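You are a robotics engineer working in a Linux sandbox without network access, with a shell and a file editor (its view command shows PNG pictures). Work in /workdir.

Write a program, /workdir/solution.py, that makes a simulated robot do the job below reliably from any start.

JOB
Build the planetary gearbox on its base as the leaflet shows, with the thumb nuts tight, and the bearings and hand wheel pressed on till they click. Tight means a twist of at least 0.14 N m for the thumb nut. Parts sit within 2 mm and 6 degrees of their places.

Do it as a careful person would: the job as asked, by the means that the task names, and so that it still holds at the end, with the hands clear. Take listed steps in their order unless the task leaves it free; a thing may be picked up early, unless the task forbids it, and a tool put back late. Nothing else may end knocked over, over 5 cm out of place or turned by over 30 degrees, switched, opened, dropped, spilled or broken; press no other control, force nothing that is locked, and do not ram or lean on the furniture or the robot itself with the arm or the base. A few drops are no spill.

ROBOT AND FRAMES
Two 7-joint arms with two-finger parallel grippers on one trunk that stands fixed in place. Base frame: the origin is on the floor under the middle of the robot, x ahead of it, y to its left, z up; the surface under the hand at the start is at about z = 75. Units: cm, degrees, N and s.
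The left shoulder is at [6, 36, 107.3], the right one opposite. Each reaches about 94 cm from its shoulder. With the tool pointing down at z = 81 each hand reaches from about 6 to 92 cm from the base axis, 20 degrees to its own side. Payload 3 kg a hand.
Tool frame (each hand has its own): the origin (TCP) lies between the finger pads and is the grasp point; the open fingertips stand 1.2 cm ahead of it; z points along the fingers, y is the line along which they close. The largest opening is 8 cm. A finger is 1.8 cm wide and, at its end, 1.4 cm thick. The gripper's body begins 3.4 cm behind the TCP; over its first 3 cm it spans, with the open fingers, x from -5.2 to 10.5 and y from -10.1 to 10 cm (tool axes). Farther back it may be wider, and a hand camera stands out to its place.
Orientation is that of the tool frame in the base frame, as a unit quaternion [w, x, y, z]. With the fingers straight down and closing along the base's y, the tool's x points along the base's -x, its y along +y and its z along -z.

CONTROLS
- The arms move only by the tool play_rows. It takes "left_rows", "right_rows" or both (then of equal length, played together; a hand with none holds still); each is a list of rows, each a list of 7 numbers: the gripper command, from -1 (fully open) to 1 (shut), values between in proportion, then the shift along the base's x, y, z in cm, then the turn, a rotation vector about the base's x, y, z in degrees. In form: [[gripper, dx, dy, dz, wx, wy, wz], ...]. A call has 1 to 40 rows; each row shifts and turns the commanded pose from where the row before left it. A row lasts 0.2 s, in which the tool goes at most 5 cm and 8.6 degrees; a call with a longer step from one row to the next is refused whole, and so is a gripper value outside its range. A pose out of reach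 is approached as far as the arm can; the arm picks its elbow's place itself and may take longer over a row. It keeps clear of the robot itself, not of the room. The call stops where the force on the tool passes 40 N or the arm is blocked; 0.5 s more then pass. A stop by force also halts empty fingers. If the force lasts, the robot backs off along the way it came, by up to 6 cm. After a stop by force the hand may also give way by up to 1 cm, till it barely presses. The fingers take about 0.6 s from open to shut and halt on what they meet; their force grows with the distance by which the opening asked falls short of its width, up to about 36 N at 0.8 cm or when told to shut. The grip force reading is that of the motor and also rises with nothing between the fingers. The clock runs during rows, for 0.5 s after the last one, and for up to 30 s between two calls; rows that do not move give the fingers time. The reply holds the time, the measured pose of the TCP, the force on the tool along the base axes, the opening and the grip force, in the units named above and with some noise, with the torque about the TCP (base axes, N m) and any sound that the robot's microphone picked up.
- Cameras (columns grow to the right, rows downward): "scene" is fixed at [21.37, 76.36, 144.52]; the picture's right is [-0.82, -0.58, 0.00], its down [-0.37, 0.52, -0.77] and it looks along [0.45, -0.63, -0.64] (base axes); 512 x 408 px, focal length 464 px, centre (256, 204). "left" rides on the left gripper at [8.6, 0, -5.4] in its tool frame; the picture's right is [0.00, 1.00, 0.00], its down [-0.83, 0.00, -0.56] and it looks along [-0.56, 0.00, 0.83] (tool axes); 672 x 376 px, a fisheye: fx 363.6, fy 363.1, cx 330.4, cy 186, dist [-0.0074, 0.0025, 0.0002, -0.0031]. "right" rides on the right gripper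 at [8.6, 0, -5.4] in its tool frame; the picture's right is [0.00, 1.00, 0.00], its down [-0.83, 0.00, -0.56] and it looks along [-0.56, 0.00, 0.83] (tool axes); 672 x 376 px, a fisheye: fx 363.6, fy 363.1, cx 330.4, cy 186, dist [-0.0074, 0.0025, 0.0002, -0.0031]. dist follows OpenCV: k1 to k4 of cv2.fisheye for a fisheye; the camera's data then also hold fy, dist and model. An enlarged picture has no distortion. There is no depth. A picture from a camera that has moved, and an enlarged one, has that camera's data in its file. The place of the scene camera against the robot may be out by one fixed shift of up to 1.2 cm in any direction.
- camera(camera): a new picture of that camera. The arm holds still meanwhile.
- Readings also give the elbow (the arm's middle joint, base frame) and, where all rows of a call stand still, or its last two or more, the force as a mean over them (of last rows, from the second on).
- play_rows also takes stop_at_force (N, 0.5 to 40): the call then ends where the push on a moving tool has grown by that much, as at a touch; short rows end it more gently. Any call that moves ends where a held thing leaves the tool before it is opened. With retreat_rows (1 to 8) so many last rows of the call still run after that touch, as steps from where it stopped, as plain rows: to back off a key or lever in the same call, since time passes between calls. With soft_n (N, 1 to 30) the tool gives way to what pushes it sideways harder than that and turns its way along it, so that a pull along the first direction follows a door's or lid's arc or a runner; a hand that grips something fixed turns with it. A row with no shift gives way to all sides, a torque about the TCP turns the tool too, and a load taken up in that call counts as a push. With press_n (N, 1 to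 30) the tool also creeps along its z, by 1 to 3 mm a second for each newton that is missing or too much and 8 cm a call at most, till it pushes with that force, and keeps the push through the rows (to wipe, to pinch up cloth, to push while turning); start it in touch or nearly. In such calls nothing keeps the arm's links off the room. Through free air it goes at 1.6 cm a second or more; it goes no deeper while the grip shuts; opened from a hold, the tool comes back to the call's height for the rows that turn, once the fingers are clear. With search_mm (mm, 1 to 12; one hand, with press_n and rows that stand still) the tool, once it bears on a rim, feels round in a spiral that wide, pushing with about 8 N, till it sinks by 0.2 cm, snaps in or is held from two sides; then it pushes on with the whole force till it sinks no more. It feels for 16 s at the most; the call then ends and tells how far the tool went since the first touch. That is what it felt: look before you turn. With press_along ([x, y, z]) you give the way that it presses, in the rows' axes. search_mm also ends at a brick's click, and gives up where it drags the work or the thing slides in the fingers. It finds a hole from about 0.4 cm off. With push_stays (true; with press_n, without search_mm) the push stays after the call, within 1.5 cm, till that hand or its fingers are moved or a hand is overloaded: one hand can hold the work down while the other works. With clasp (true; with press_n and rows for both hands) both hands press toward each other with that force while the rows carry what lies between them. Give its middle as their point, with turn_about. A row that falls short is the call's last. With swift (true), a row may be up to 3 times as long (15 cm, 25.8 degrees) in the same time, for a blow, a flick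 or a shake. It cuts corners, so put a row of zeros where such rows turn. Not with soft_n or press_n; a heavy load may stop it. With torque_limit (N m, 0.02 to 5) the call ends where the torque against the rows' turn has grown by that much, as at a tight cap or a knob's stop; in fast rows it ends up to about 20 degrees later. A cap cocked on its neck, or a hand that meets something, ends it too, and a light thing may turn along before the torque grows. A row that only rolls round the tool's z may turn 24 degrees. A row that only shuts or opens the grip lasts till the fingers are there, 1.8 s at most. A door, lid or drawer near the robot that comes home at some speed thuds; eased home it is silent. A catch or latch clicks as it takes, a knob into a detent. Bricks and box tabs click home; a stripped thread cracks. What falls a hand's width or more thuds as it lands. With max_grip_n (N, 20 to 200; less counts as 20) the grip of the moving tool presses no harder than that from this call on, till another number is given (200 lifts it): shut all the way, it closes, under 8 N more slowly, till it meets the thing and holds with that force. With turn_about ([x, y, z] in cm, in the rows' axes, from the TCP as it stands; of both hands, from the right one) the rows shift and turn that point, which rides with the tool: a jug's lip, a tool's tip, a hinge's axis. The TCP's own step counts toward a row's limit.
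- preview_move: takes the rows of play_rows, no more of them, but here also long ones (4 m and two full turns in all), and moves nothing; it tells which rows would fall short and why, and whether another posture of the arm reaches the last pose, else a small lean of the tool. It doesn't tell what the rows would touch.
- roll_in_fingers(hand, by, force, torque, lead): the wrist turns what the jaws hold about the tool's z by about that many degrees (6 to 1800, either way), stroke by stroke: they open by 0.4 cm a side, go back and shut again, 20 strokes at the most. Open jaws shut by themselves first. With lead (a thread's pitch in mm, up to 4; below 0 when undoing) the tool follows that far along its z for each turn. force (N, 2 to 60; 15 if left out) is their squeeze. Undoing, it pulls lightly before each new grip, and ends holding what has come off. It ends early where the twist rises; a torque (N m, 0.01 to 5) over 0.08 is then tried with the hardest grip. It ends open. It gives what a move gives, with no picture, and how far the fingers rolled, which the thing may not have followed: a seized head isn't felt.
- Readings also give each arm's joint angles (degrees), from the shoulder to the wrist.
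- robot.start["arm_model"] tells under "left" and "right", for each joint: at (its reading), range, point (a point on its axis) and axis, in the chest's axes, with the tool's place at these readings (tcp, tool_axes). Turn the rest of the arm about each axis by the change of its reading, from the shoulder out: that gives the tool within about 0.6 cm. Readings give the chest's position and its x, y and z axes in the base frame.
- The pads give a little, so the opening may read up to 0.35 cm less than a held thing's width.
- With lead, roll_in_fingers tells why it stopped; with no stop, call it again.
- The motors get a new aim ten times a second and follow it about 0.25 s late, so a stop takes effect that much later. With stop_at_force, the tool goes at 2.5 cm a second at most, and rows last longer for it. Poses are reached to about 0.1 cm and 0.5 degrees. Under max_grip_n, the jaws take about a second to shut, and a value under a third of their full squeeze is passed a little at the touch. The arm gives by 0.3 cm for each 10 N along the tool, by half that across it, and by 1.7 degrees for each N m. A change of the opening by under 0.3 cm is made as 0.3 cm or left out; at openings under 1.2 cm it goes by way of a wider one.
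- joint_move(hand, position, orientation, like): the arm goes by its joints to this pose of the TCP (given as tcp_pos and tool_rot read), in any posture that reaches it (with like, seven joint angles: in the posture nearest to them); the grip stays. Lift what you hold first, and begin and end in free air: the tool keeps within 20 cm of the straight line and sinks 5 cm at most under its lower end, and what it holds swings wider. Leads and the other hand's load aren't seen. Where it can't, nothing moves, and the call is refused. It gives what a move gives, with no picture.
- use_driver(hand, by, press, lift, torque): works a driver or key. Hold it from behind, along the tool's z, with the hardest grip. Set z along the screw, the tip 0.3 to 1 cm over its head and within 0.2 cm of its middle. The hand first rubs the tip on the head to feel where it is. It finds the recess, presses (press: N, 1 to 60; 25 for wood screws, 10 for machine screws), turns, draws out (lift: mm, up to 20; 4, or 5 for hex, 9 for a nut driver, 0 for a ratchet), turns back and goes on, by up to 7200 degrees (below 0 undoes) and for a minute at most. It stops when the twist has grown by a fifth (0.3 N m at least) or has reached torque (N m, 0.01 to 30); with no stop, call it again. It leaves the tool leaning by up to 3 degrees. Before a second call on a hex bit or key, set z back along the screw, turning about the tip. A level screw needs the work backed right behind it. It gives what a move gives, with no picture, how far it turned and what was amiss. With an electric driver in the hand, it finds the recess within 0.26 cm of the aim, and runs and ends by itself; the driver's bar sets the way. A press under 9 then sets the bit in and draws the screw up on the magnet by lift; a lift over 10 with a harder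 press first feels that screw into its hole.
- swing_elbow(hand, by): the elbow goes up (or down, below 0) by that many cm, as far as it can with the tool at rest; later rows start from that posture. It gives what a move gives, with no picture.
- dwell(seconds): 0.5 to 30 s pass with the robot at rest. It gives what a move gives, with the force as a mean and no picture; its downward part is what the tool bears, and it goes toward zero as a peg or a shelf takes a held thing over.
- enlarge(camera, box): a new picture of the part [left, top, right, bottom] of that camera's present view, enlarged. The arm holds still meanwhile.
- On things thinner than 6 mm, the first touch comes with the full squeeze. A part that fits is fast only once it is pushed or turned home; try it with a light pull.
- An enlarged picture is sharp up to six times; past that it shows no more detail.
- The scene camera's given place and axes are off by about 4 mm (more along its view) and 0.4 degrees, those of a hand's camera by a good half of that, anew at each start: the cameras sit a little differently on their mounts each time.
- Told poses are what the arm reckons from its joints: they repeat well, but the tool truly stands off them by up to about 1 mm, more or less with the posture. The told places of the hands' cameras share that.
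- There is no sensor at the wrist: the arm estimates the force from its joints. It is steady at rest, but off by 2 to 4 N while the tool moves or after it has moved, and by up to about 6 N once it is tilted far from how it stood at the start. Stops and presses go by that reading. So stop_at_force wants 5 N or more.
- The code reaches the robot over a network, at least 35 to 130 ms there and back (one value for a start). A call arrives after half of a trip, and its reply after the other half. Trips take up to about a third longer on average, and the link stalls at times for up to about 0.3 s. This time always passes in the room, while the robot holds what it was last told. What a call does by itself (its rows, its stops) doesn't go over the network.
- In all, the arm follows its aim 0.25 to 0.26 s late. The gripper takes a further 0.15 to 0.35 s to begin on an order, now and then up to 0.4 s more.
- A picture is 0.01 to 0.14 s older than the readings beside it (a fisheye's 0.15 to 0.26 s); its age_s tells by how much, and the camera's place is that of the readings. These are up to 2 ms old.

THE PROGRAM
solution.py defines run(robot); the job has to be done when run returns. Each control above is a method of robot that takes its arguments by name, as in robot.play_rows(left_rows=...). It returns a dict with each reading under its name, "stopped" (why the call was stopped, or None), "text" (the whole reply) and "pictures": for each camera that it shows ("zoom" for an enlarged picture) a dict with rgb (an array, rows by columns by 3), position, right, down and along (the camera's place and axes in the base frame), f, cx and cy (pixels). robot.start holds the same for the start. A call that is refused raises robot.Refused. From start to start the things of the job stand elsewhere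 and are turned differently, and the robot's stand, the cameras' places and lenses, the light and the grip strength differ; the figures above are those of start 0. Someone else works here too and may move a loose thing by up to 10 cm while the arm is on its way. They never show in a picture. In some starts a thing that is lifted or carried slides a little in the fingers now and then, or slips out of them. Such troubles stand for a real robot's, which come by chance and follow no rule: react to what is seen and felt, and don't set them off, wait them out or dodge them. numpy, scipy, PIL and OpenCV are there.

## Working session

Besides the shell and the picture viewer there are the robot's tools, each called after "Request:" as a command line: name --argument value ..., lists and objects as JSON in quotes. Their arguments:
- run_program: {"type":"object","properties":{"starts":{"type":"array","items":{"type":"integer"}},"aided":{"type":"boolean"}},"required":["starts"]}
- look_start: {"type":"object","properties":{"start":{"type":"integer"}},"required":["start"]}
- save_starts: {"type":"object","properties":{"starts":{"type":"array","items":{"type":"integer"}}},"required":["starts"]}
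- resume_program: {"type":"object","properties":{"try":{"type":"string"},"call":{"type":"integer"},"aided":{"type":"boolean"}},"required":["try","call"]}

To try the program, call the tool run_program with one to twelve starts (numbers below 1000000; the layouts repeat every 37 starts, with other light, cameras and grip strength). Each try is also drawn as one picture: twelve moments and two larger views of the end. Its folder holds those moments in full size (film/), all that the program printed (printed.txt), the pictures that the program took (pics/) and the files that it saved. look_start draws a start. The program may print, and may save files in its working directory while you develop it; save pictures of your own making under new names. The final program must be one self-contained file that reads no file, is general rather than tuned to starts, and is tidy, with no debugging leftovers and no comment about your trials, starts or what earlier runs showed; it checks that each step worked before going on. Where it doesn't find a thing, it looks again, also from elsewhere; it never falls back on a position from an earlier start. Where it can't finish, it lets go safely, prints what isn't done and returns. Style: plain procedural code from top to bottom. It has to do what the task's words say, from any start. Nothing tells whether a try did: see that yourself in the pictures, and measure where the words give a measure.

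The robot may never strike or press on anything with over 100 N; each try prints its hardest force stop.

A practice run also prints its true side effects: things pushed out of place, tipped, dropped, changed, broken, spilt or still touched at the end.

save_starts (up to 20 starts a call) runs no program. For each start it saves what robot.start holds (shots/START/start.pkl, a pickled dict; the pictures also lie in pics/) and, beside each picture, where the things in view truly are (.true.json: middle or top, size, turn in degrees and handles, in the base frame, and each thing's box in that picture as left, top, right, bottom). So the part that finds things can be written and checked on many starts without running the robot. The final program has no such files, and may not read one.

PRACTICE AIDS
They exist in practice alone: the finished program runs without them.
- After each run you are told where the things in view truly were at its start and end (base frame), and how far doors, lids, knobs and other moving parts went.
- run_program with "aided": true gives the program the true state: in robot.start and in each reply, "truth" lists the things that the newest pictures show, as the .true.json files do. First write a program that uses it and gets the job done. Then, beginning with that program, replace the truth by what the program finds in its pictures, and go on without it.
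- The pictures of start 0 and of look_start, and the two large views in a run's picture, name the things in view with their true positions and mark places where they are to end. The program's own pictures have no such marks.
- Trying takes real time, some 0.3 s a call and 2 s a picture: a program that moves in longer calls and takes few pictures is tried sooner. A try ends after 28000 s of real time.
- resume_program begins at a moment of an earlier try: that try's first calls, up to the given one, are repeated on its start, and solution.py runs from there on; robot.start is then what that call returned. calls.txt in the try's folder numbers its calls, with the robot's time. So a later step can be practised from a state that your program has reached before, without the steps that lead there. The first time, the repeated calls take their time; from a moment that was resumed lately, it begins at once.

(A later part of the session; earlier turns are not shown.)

View /workdir/tmp/a.png

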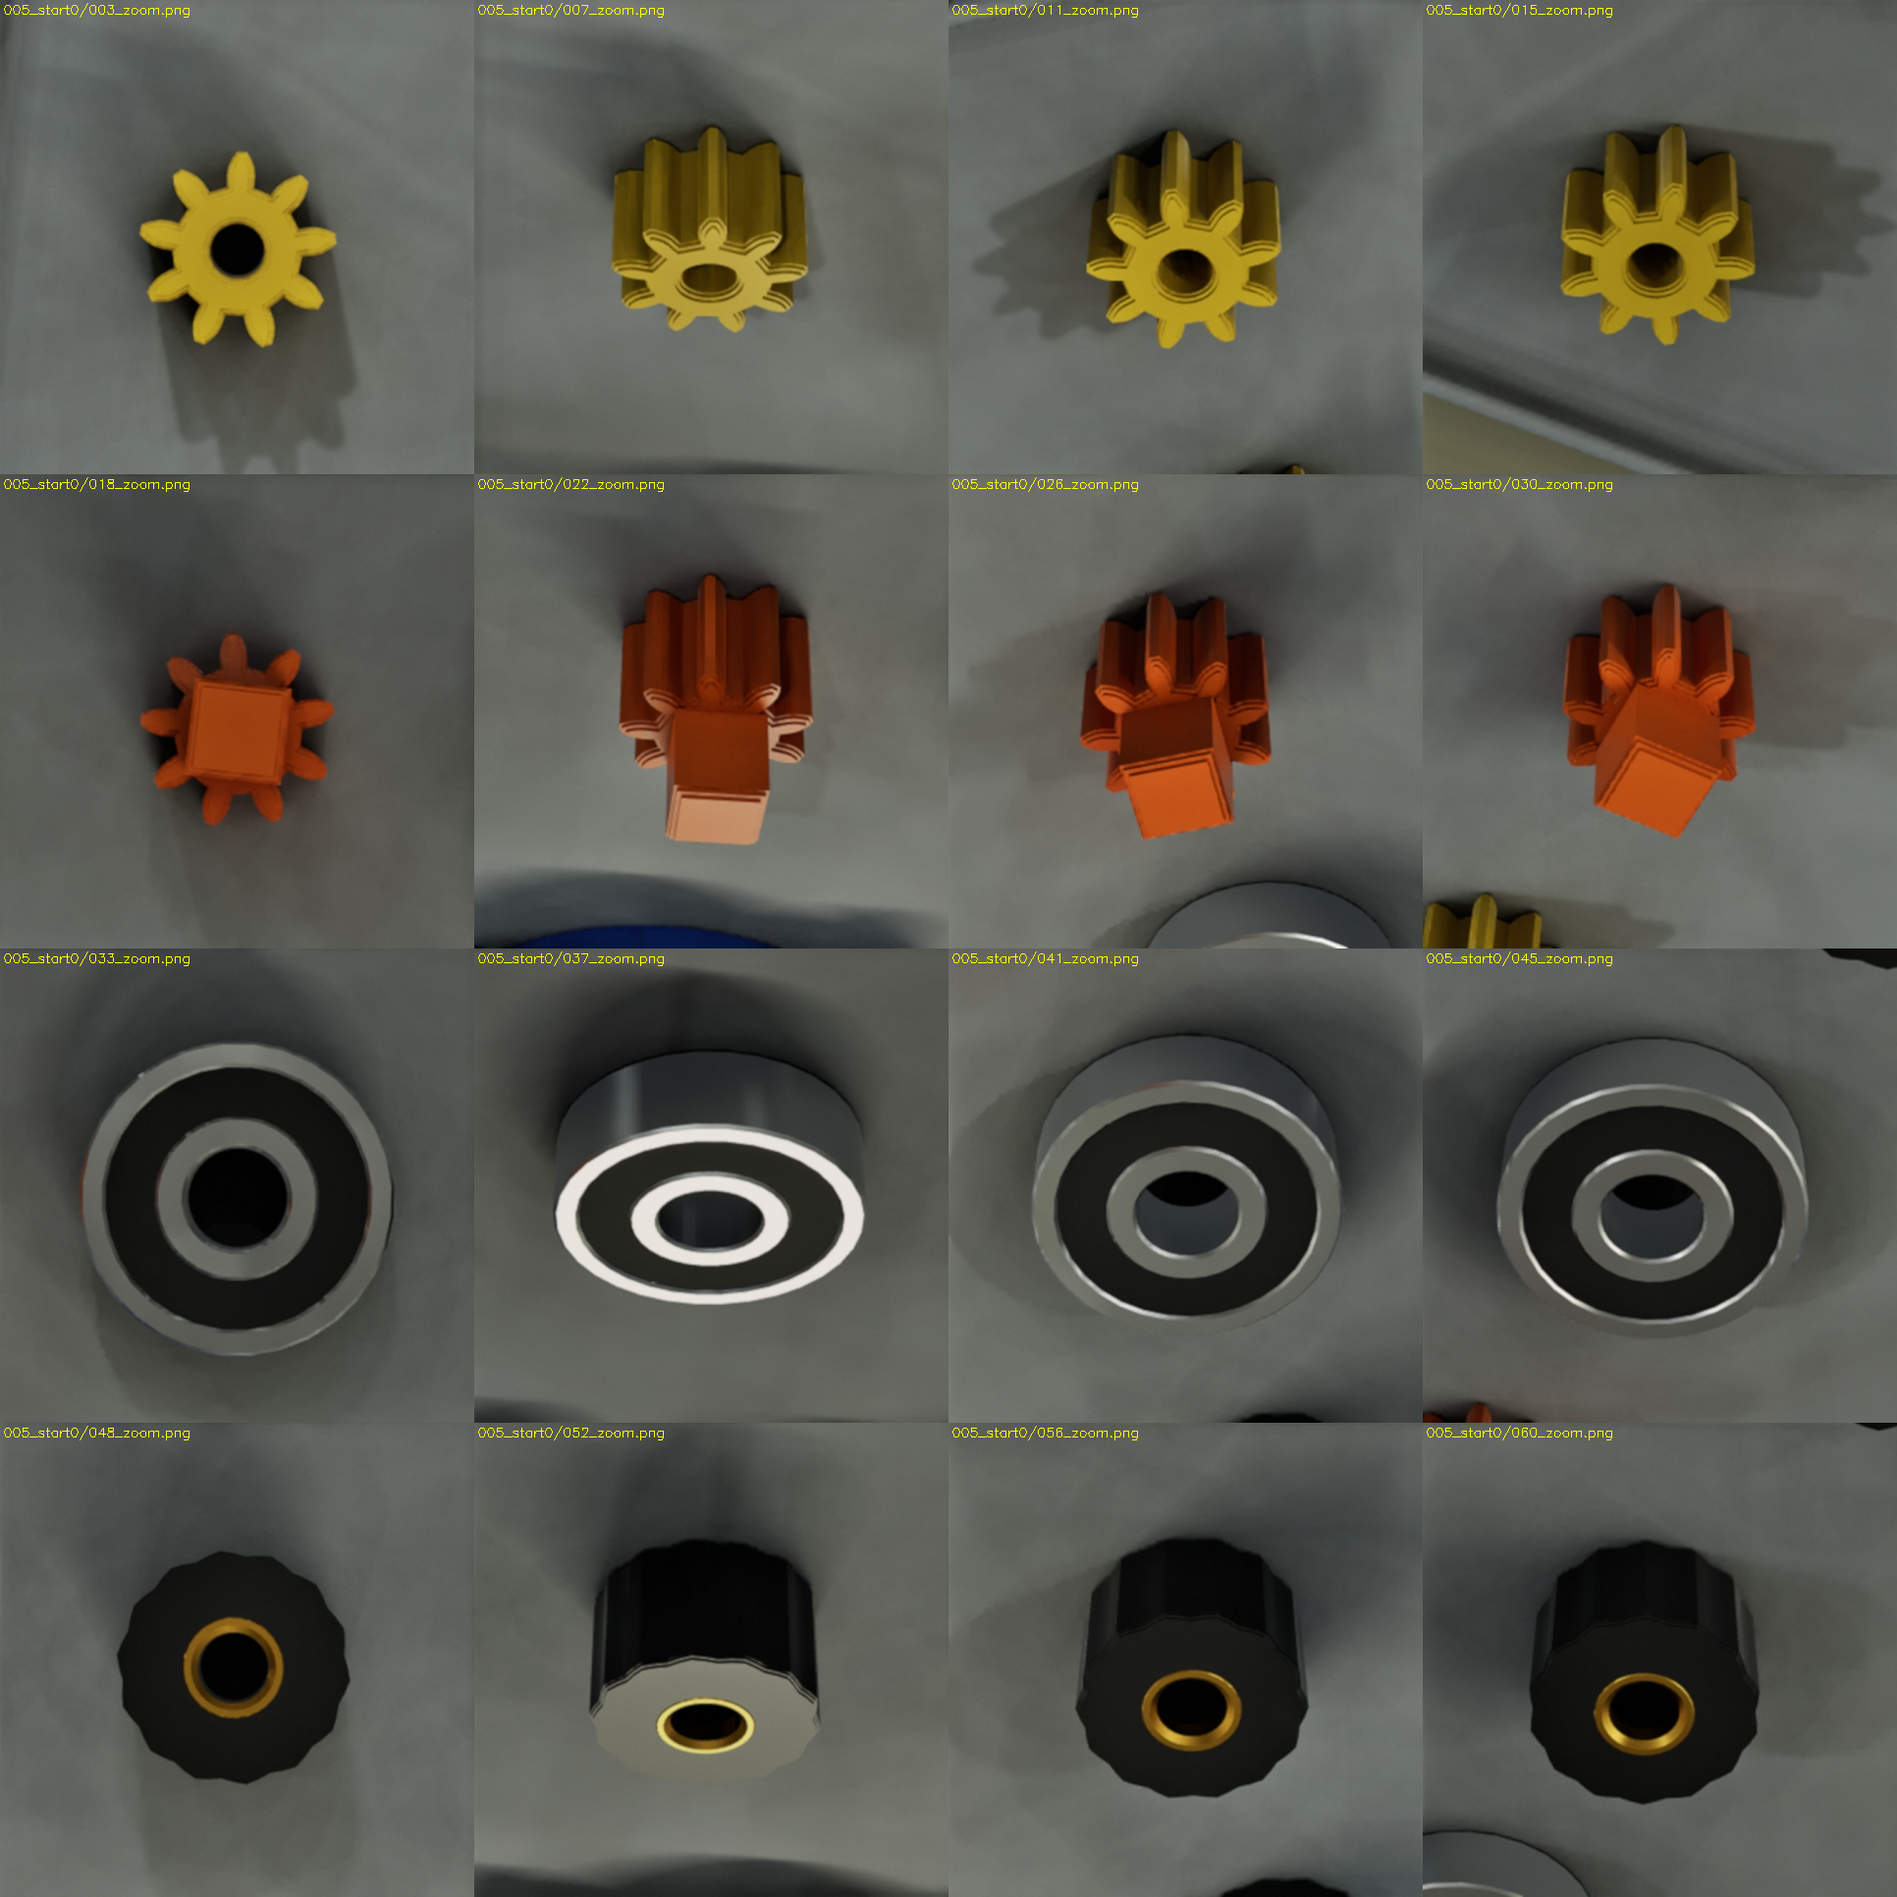

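View /workdir/tmp/b.png

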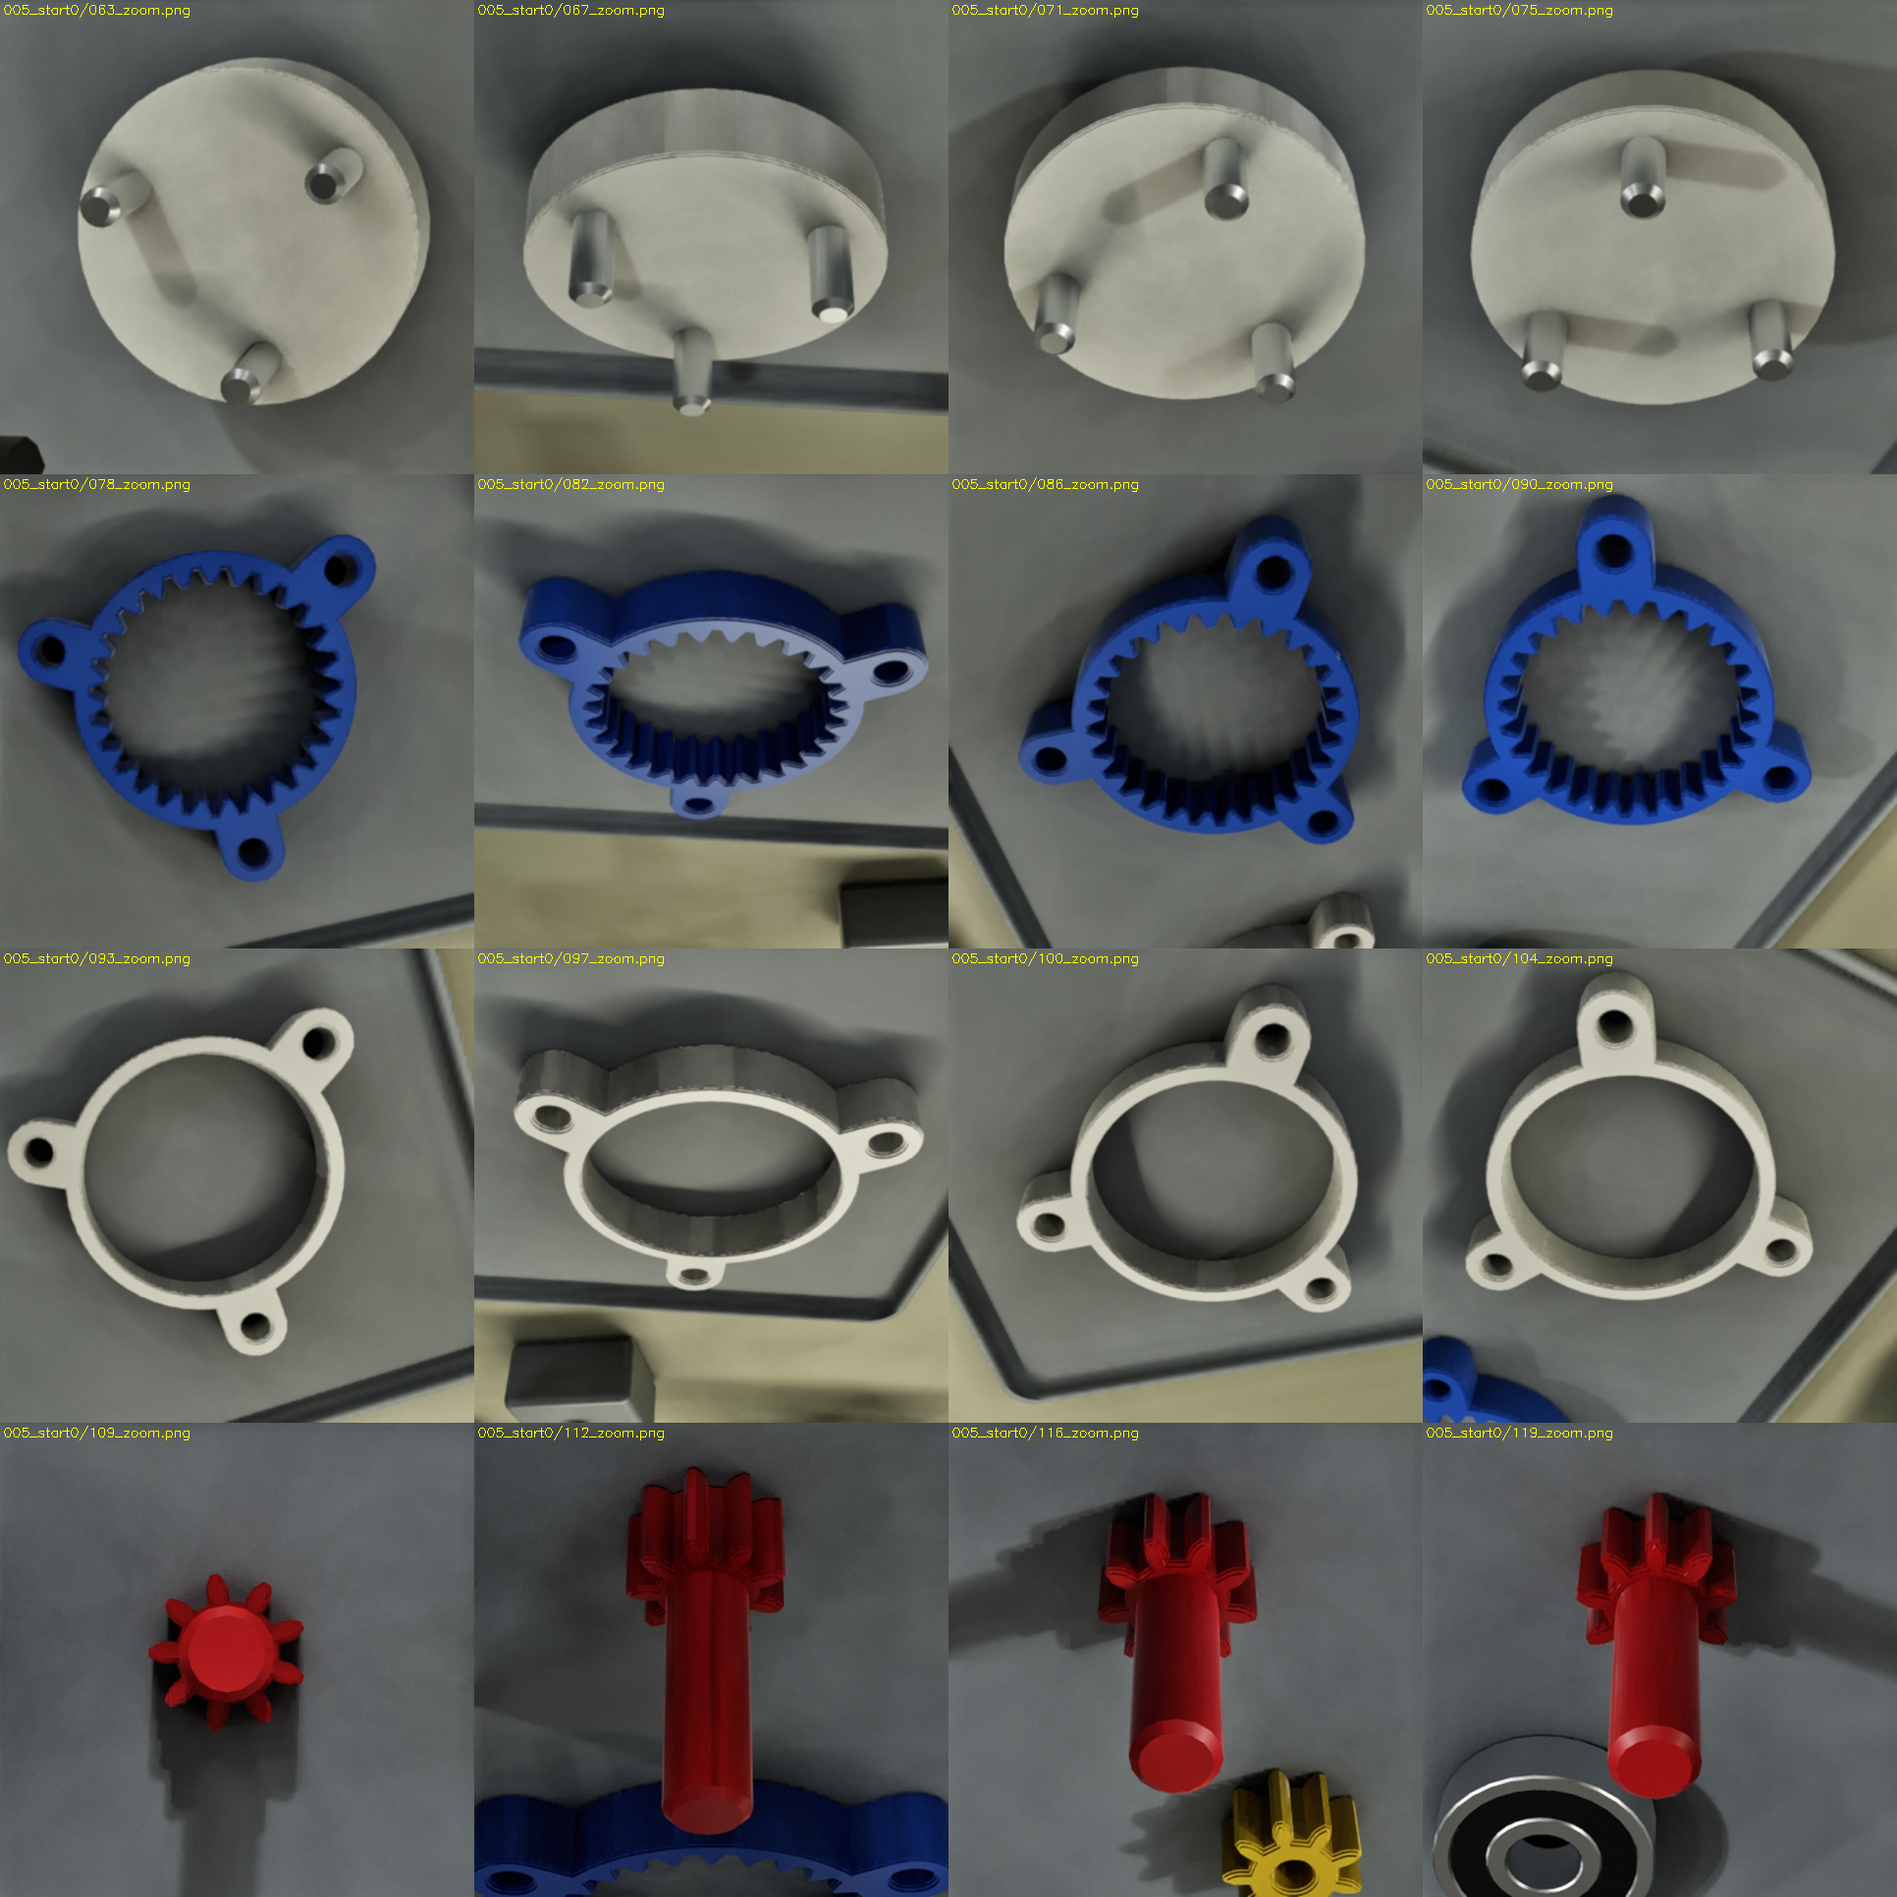

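View /workdir/tmp/c.png

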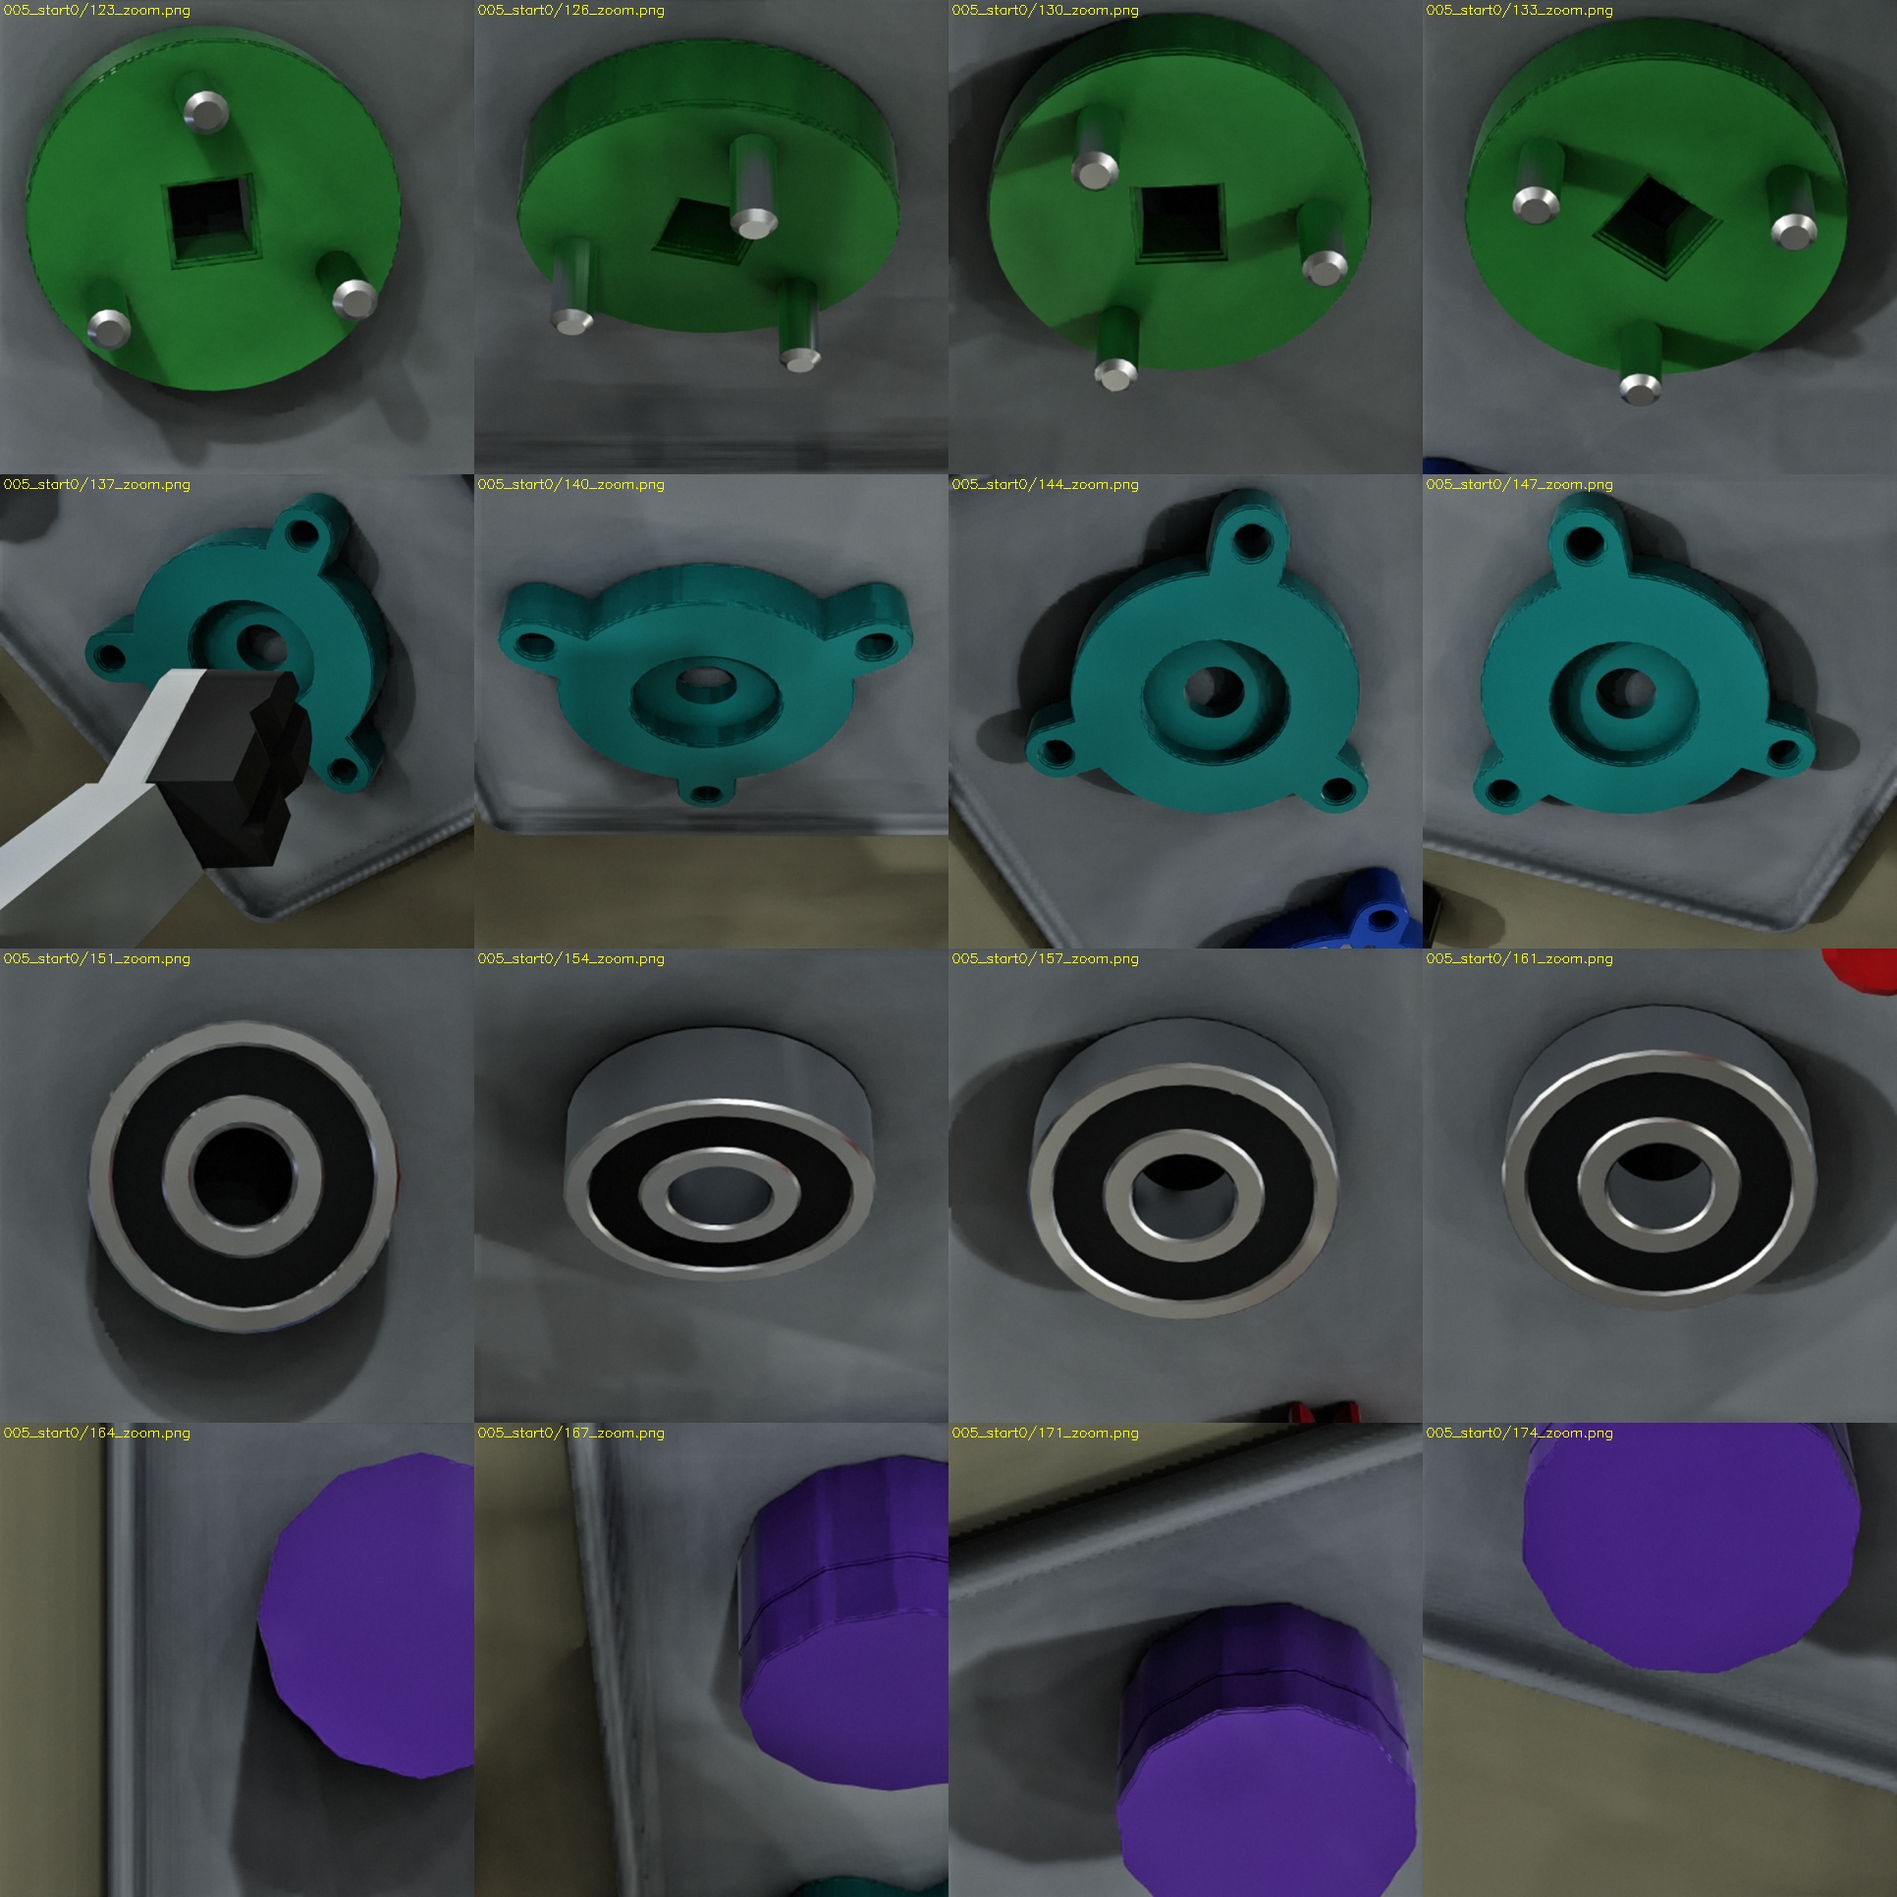

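View /workdir/tmp/d.png

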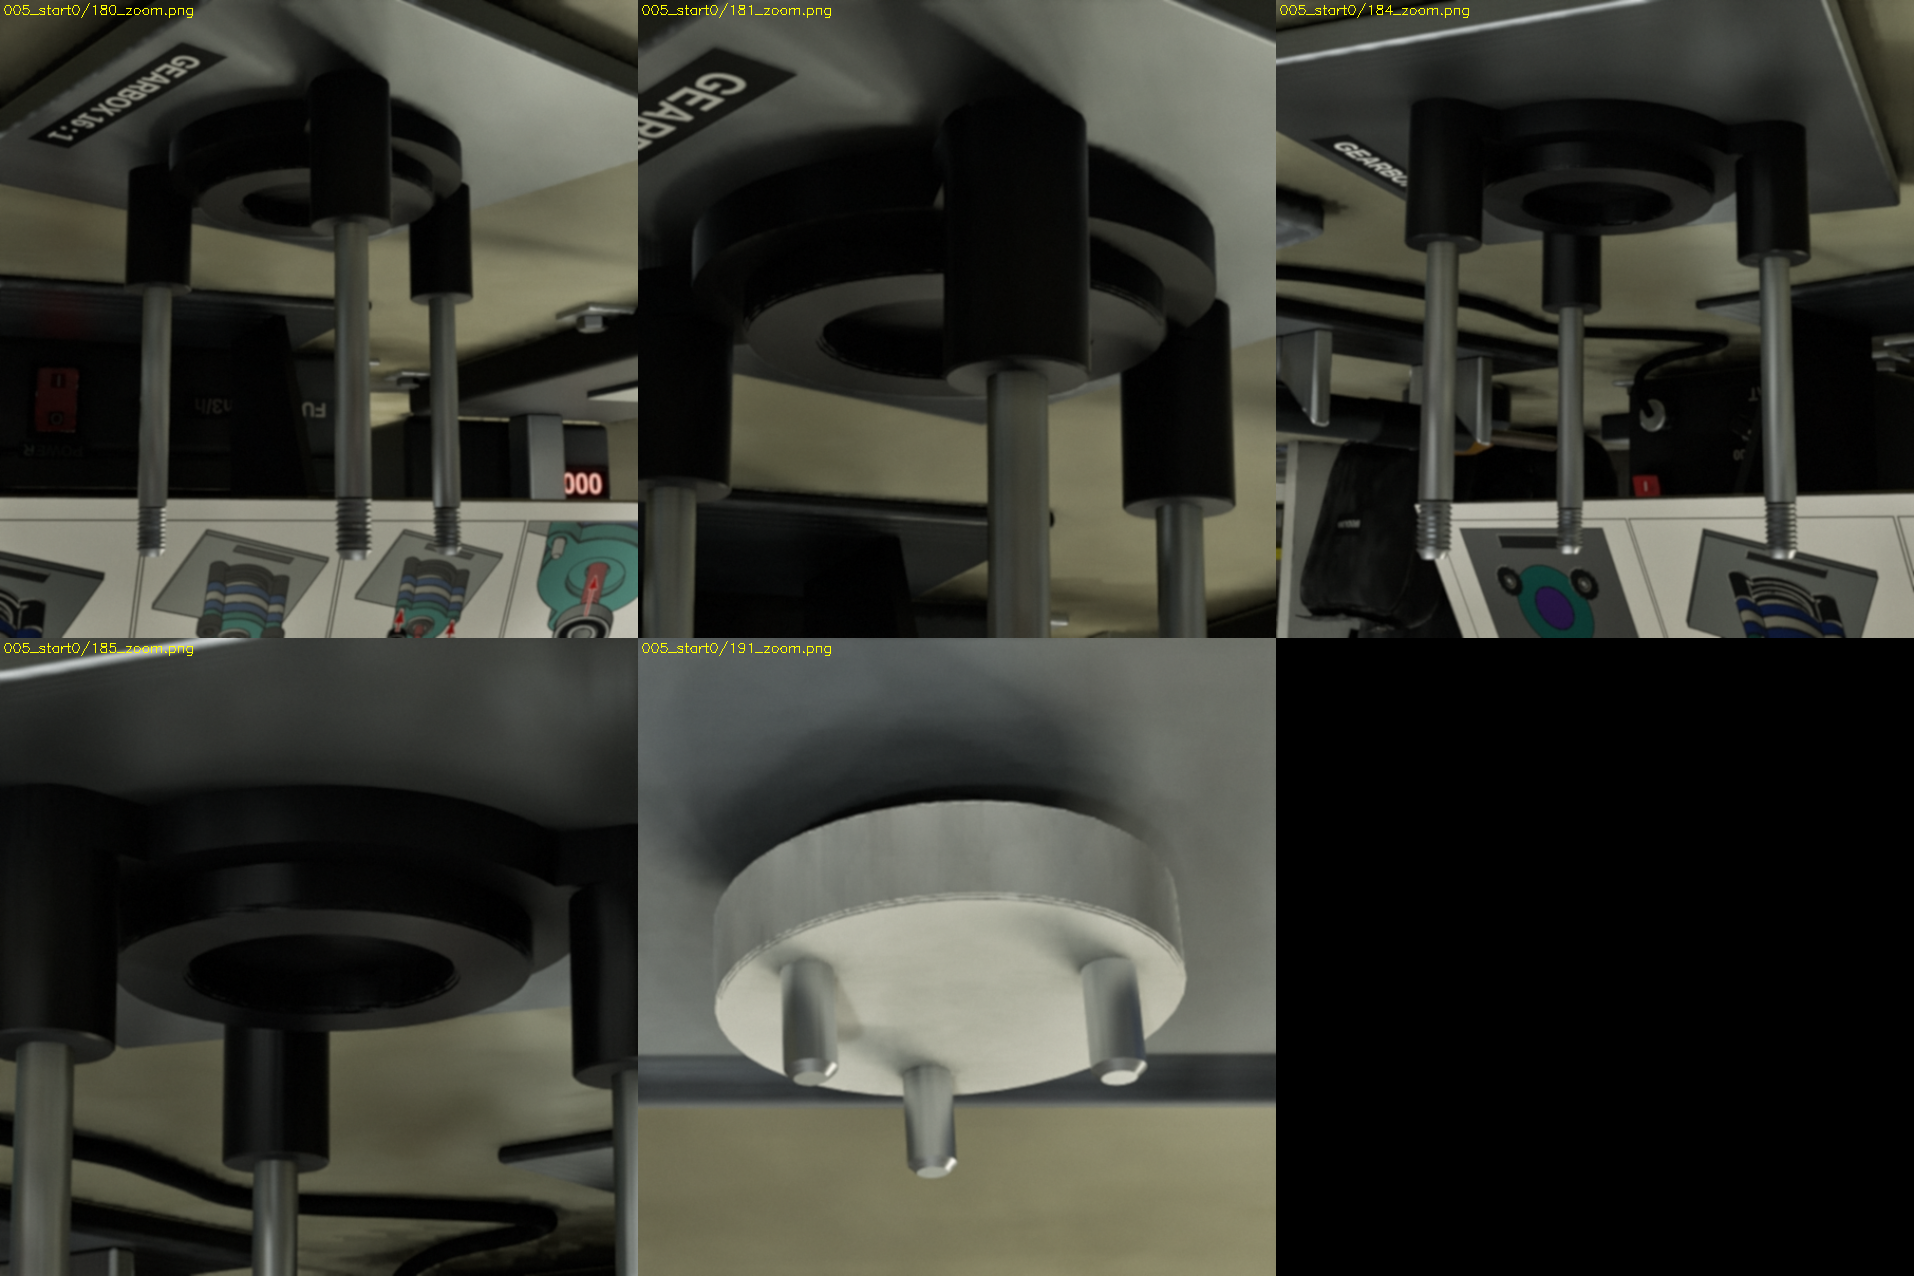

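```bash
cd /workdir; python3 - <<'E'
import json
for s in range(20):
    for t in json.load(open(f'shots/{s}/pics/000_scene.true.json'))['things']:
        if t['name'] in('gearbox base',): print(s,t['foot_top_z'],t['size'],end=' | ')
    print(sorted(set(t['foot_top_z'][0] for t in json.load(open(f'shots/{s}/pics/000_scene.true.json'))['things'])))
E
cat > tools/rect.py <<'E'
import json,cv2,numpy as np
def load(p):
    j=json.load(open(p[:-4]+'.json')); j['rgb']=cv2.imread(p)[:,:,::-1].copy()
    for k in('position','right','down','along'): j[k]=np.array(j[k],float)
    return j
def proj(c,P):
    q=(P-c['position'])@np.array([c['right'],c['down'],c['along']]).T
    return np.stack([c['cx']+c['f']*q[...,0]/q[...,2],c['cy']+c['f']*q[...,1]/q[...,2]],-1)
def rect(c,P,half,yaw=0,n=900,step=0.1,gain=1):
    g=(np.arange(n)-n/2)*2*half/n
    X,Y=np.meshgrid(g,-g); a=np.radians(yaw)
    W=np.stack([P[0]+X*np.cos(a)-Y*np.sin(a),P[1]+X*np.sin(a)+Y*np.cos(a),X*0+P[2]],-1)
    u=proj(c,W).astype(np.float32)-0.5
    im=cv2.remap(c['rgb'][:,:,::-1].copy(),u[...,0],u[...,1],cv2.INTER_CUBIC)
    im=(255*np.clip(im/255*gain,0,1)**0.8).astype(np.uint8)
    o=im.copy()
    for k in range(-int(half/step),int(half/step)+1):
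        p=int(round(n/2+k*step*n/2/half)); col=(0,0,255) if k==0 else (255,255,0) if k%5==0 else (255,255,255)
        cv2.line(o,(p,0),(p,n),col); cv2.line(o,(0,p),(n,p),col)
    return cv2.addWeighted(im,0.75,o,0.25,0)
E
python3 - <<'E'
import sys; sys.path.insert(0,'/workdir/tools')
from rect import *
D='/workdir/runs/005_start0/pics/'
a=[rect(load(D+'003_zoom.png'),[64.3,30.3,76.6],1.5,-63),rect(load(D+'018_zoom.png'),[65.8,43.7,77.7],1.5,-97),
rect(load(D+'078_zoom.png'),[75.4,42.6,76.6],4.5,-97,step=0.2),rect(load(D+'123_zoom.png'),[74.4,-2.4,76.4],2.5,73)]
cv2.imwrite('/workdir/tmp/a.png',np.vstack([np.hstack(a[:2]),np.hstack(a[2:])]))
E
```

```text
0 [75.0, 83.9] [12.0, 11.0, 8.9] | [75.0, 75.4, 75.5]
1 [75.0, 83.9] [12.0, 11.0, 8.9] | [75.0, 75.4, 75.5]
2 [75.0, 83.9] [12.0, 11.0, 8.9] | [75.0, 75.4, 75.5]
3 [75.0, 83.9] [12.0, 11.0, 8.9] | [75.0, 75.4, 75.5]
4 [75.0, 83.9] [12.0, 11.0, 8.9] | [75.0, 75.4, 75.5]
5 [75.0, 83.9] [12.0, 11.0, 8.9] | [75.0, 75.4, 75.5]
6 [75.0, 83.9] [12.0, 11.0, 8.9] | [75.0, 75.4, 75.5]
7 [75.0, 83.9] [12.0, 11.0, 8.9] | [75.0, 75.4, 75.5]
8 [75.0, 83.9] [12.0, 11.0, 8.9] | [75.0, 75.4, 75.5]
9 [75.0, 83.9] [12.0, 11.0, 8.9] | [75.0, 75.4, 75.5]
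10 [75.0, 83.9] [12.0, 11.0, 8.9] | [75.0, 75.4, 75.5]
11 [75.0, 83.9] [12.0, 11.0, 8.9] | [75.0, 75.4, 75.5]
12 [75.0, 83.9] [12.0, 11.0, 8.9] | [75.0, 75.4, 75.5]
13 [75.0, 83.9] [12.0, 11.0, 8.9] | [75.0, 75.4, 75.5]
14 [75.0, 83.9] [12.0, 11.0, 8.9] | [75.0, 75.4, 75.5]
15 [75.0, 83.9] [12.0, 11.0, 8.9] | [75.0, 75.4, 75.5]
16 [75.0, 83.9] [12.0, 11.0, 8.9] | [75.0, 75.4, 75.5]
17 [75.0, 83.9] [12.0, 11.0, 8.9] | [75.0, 75.4, 75.5]
18 [75.0, 83.9] [12.0, 11.0, 8.9] | [75.0, 75.4, 75.5]
19 [75.0, 83.9] [12.0, 11.0, 8.9] | [75.0, 75.4, 75.5]
```

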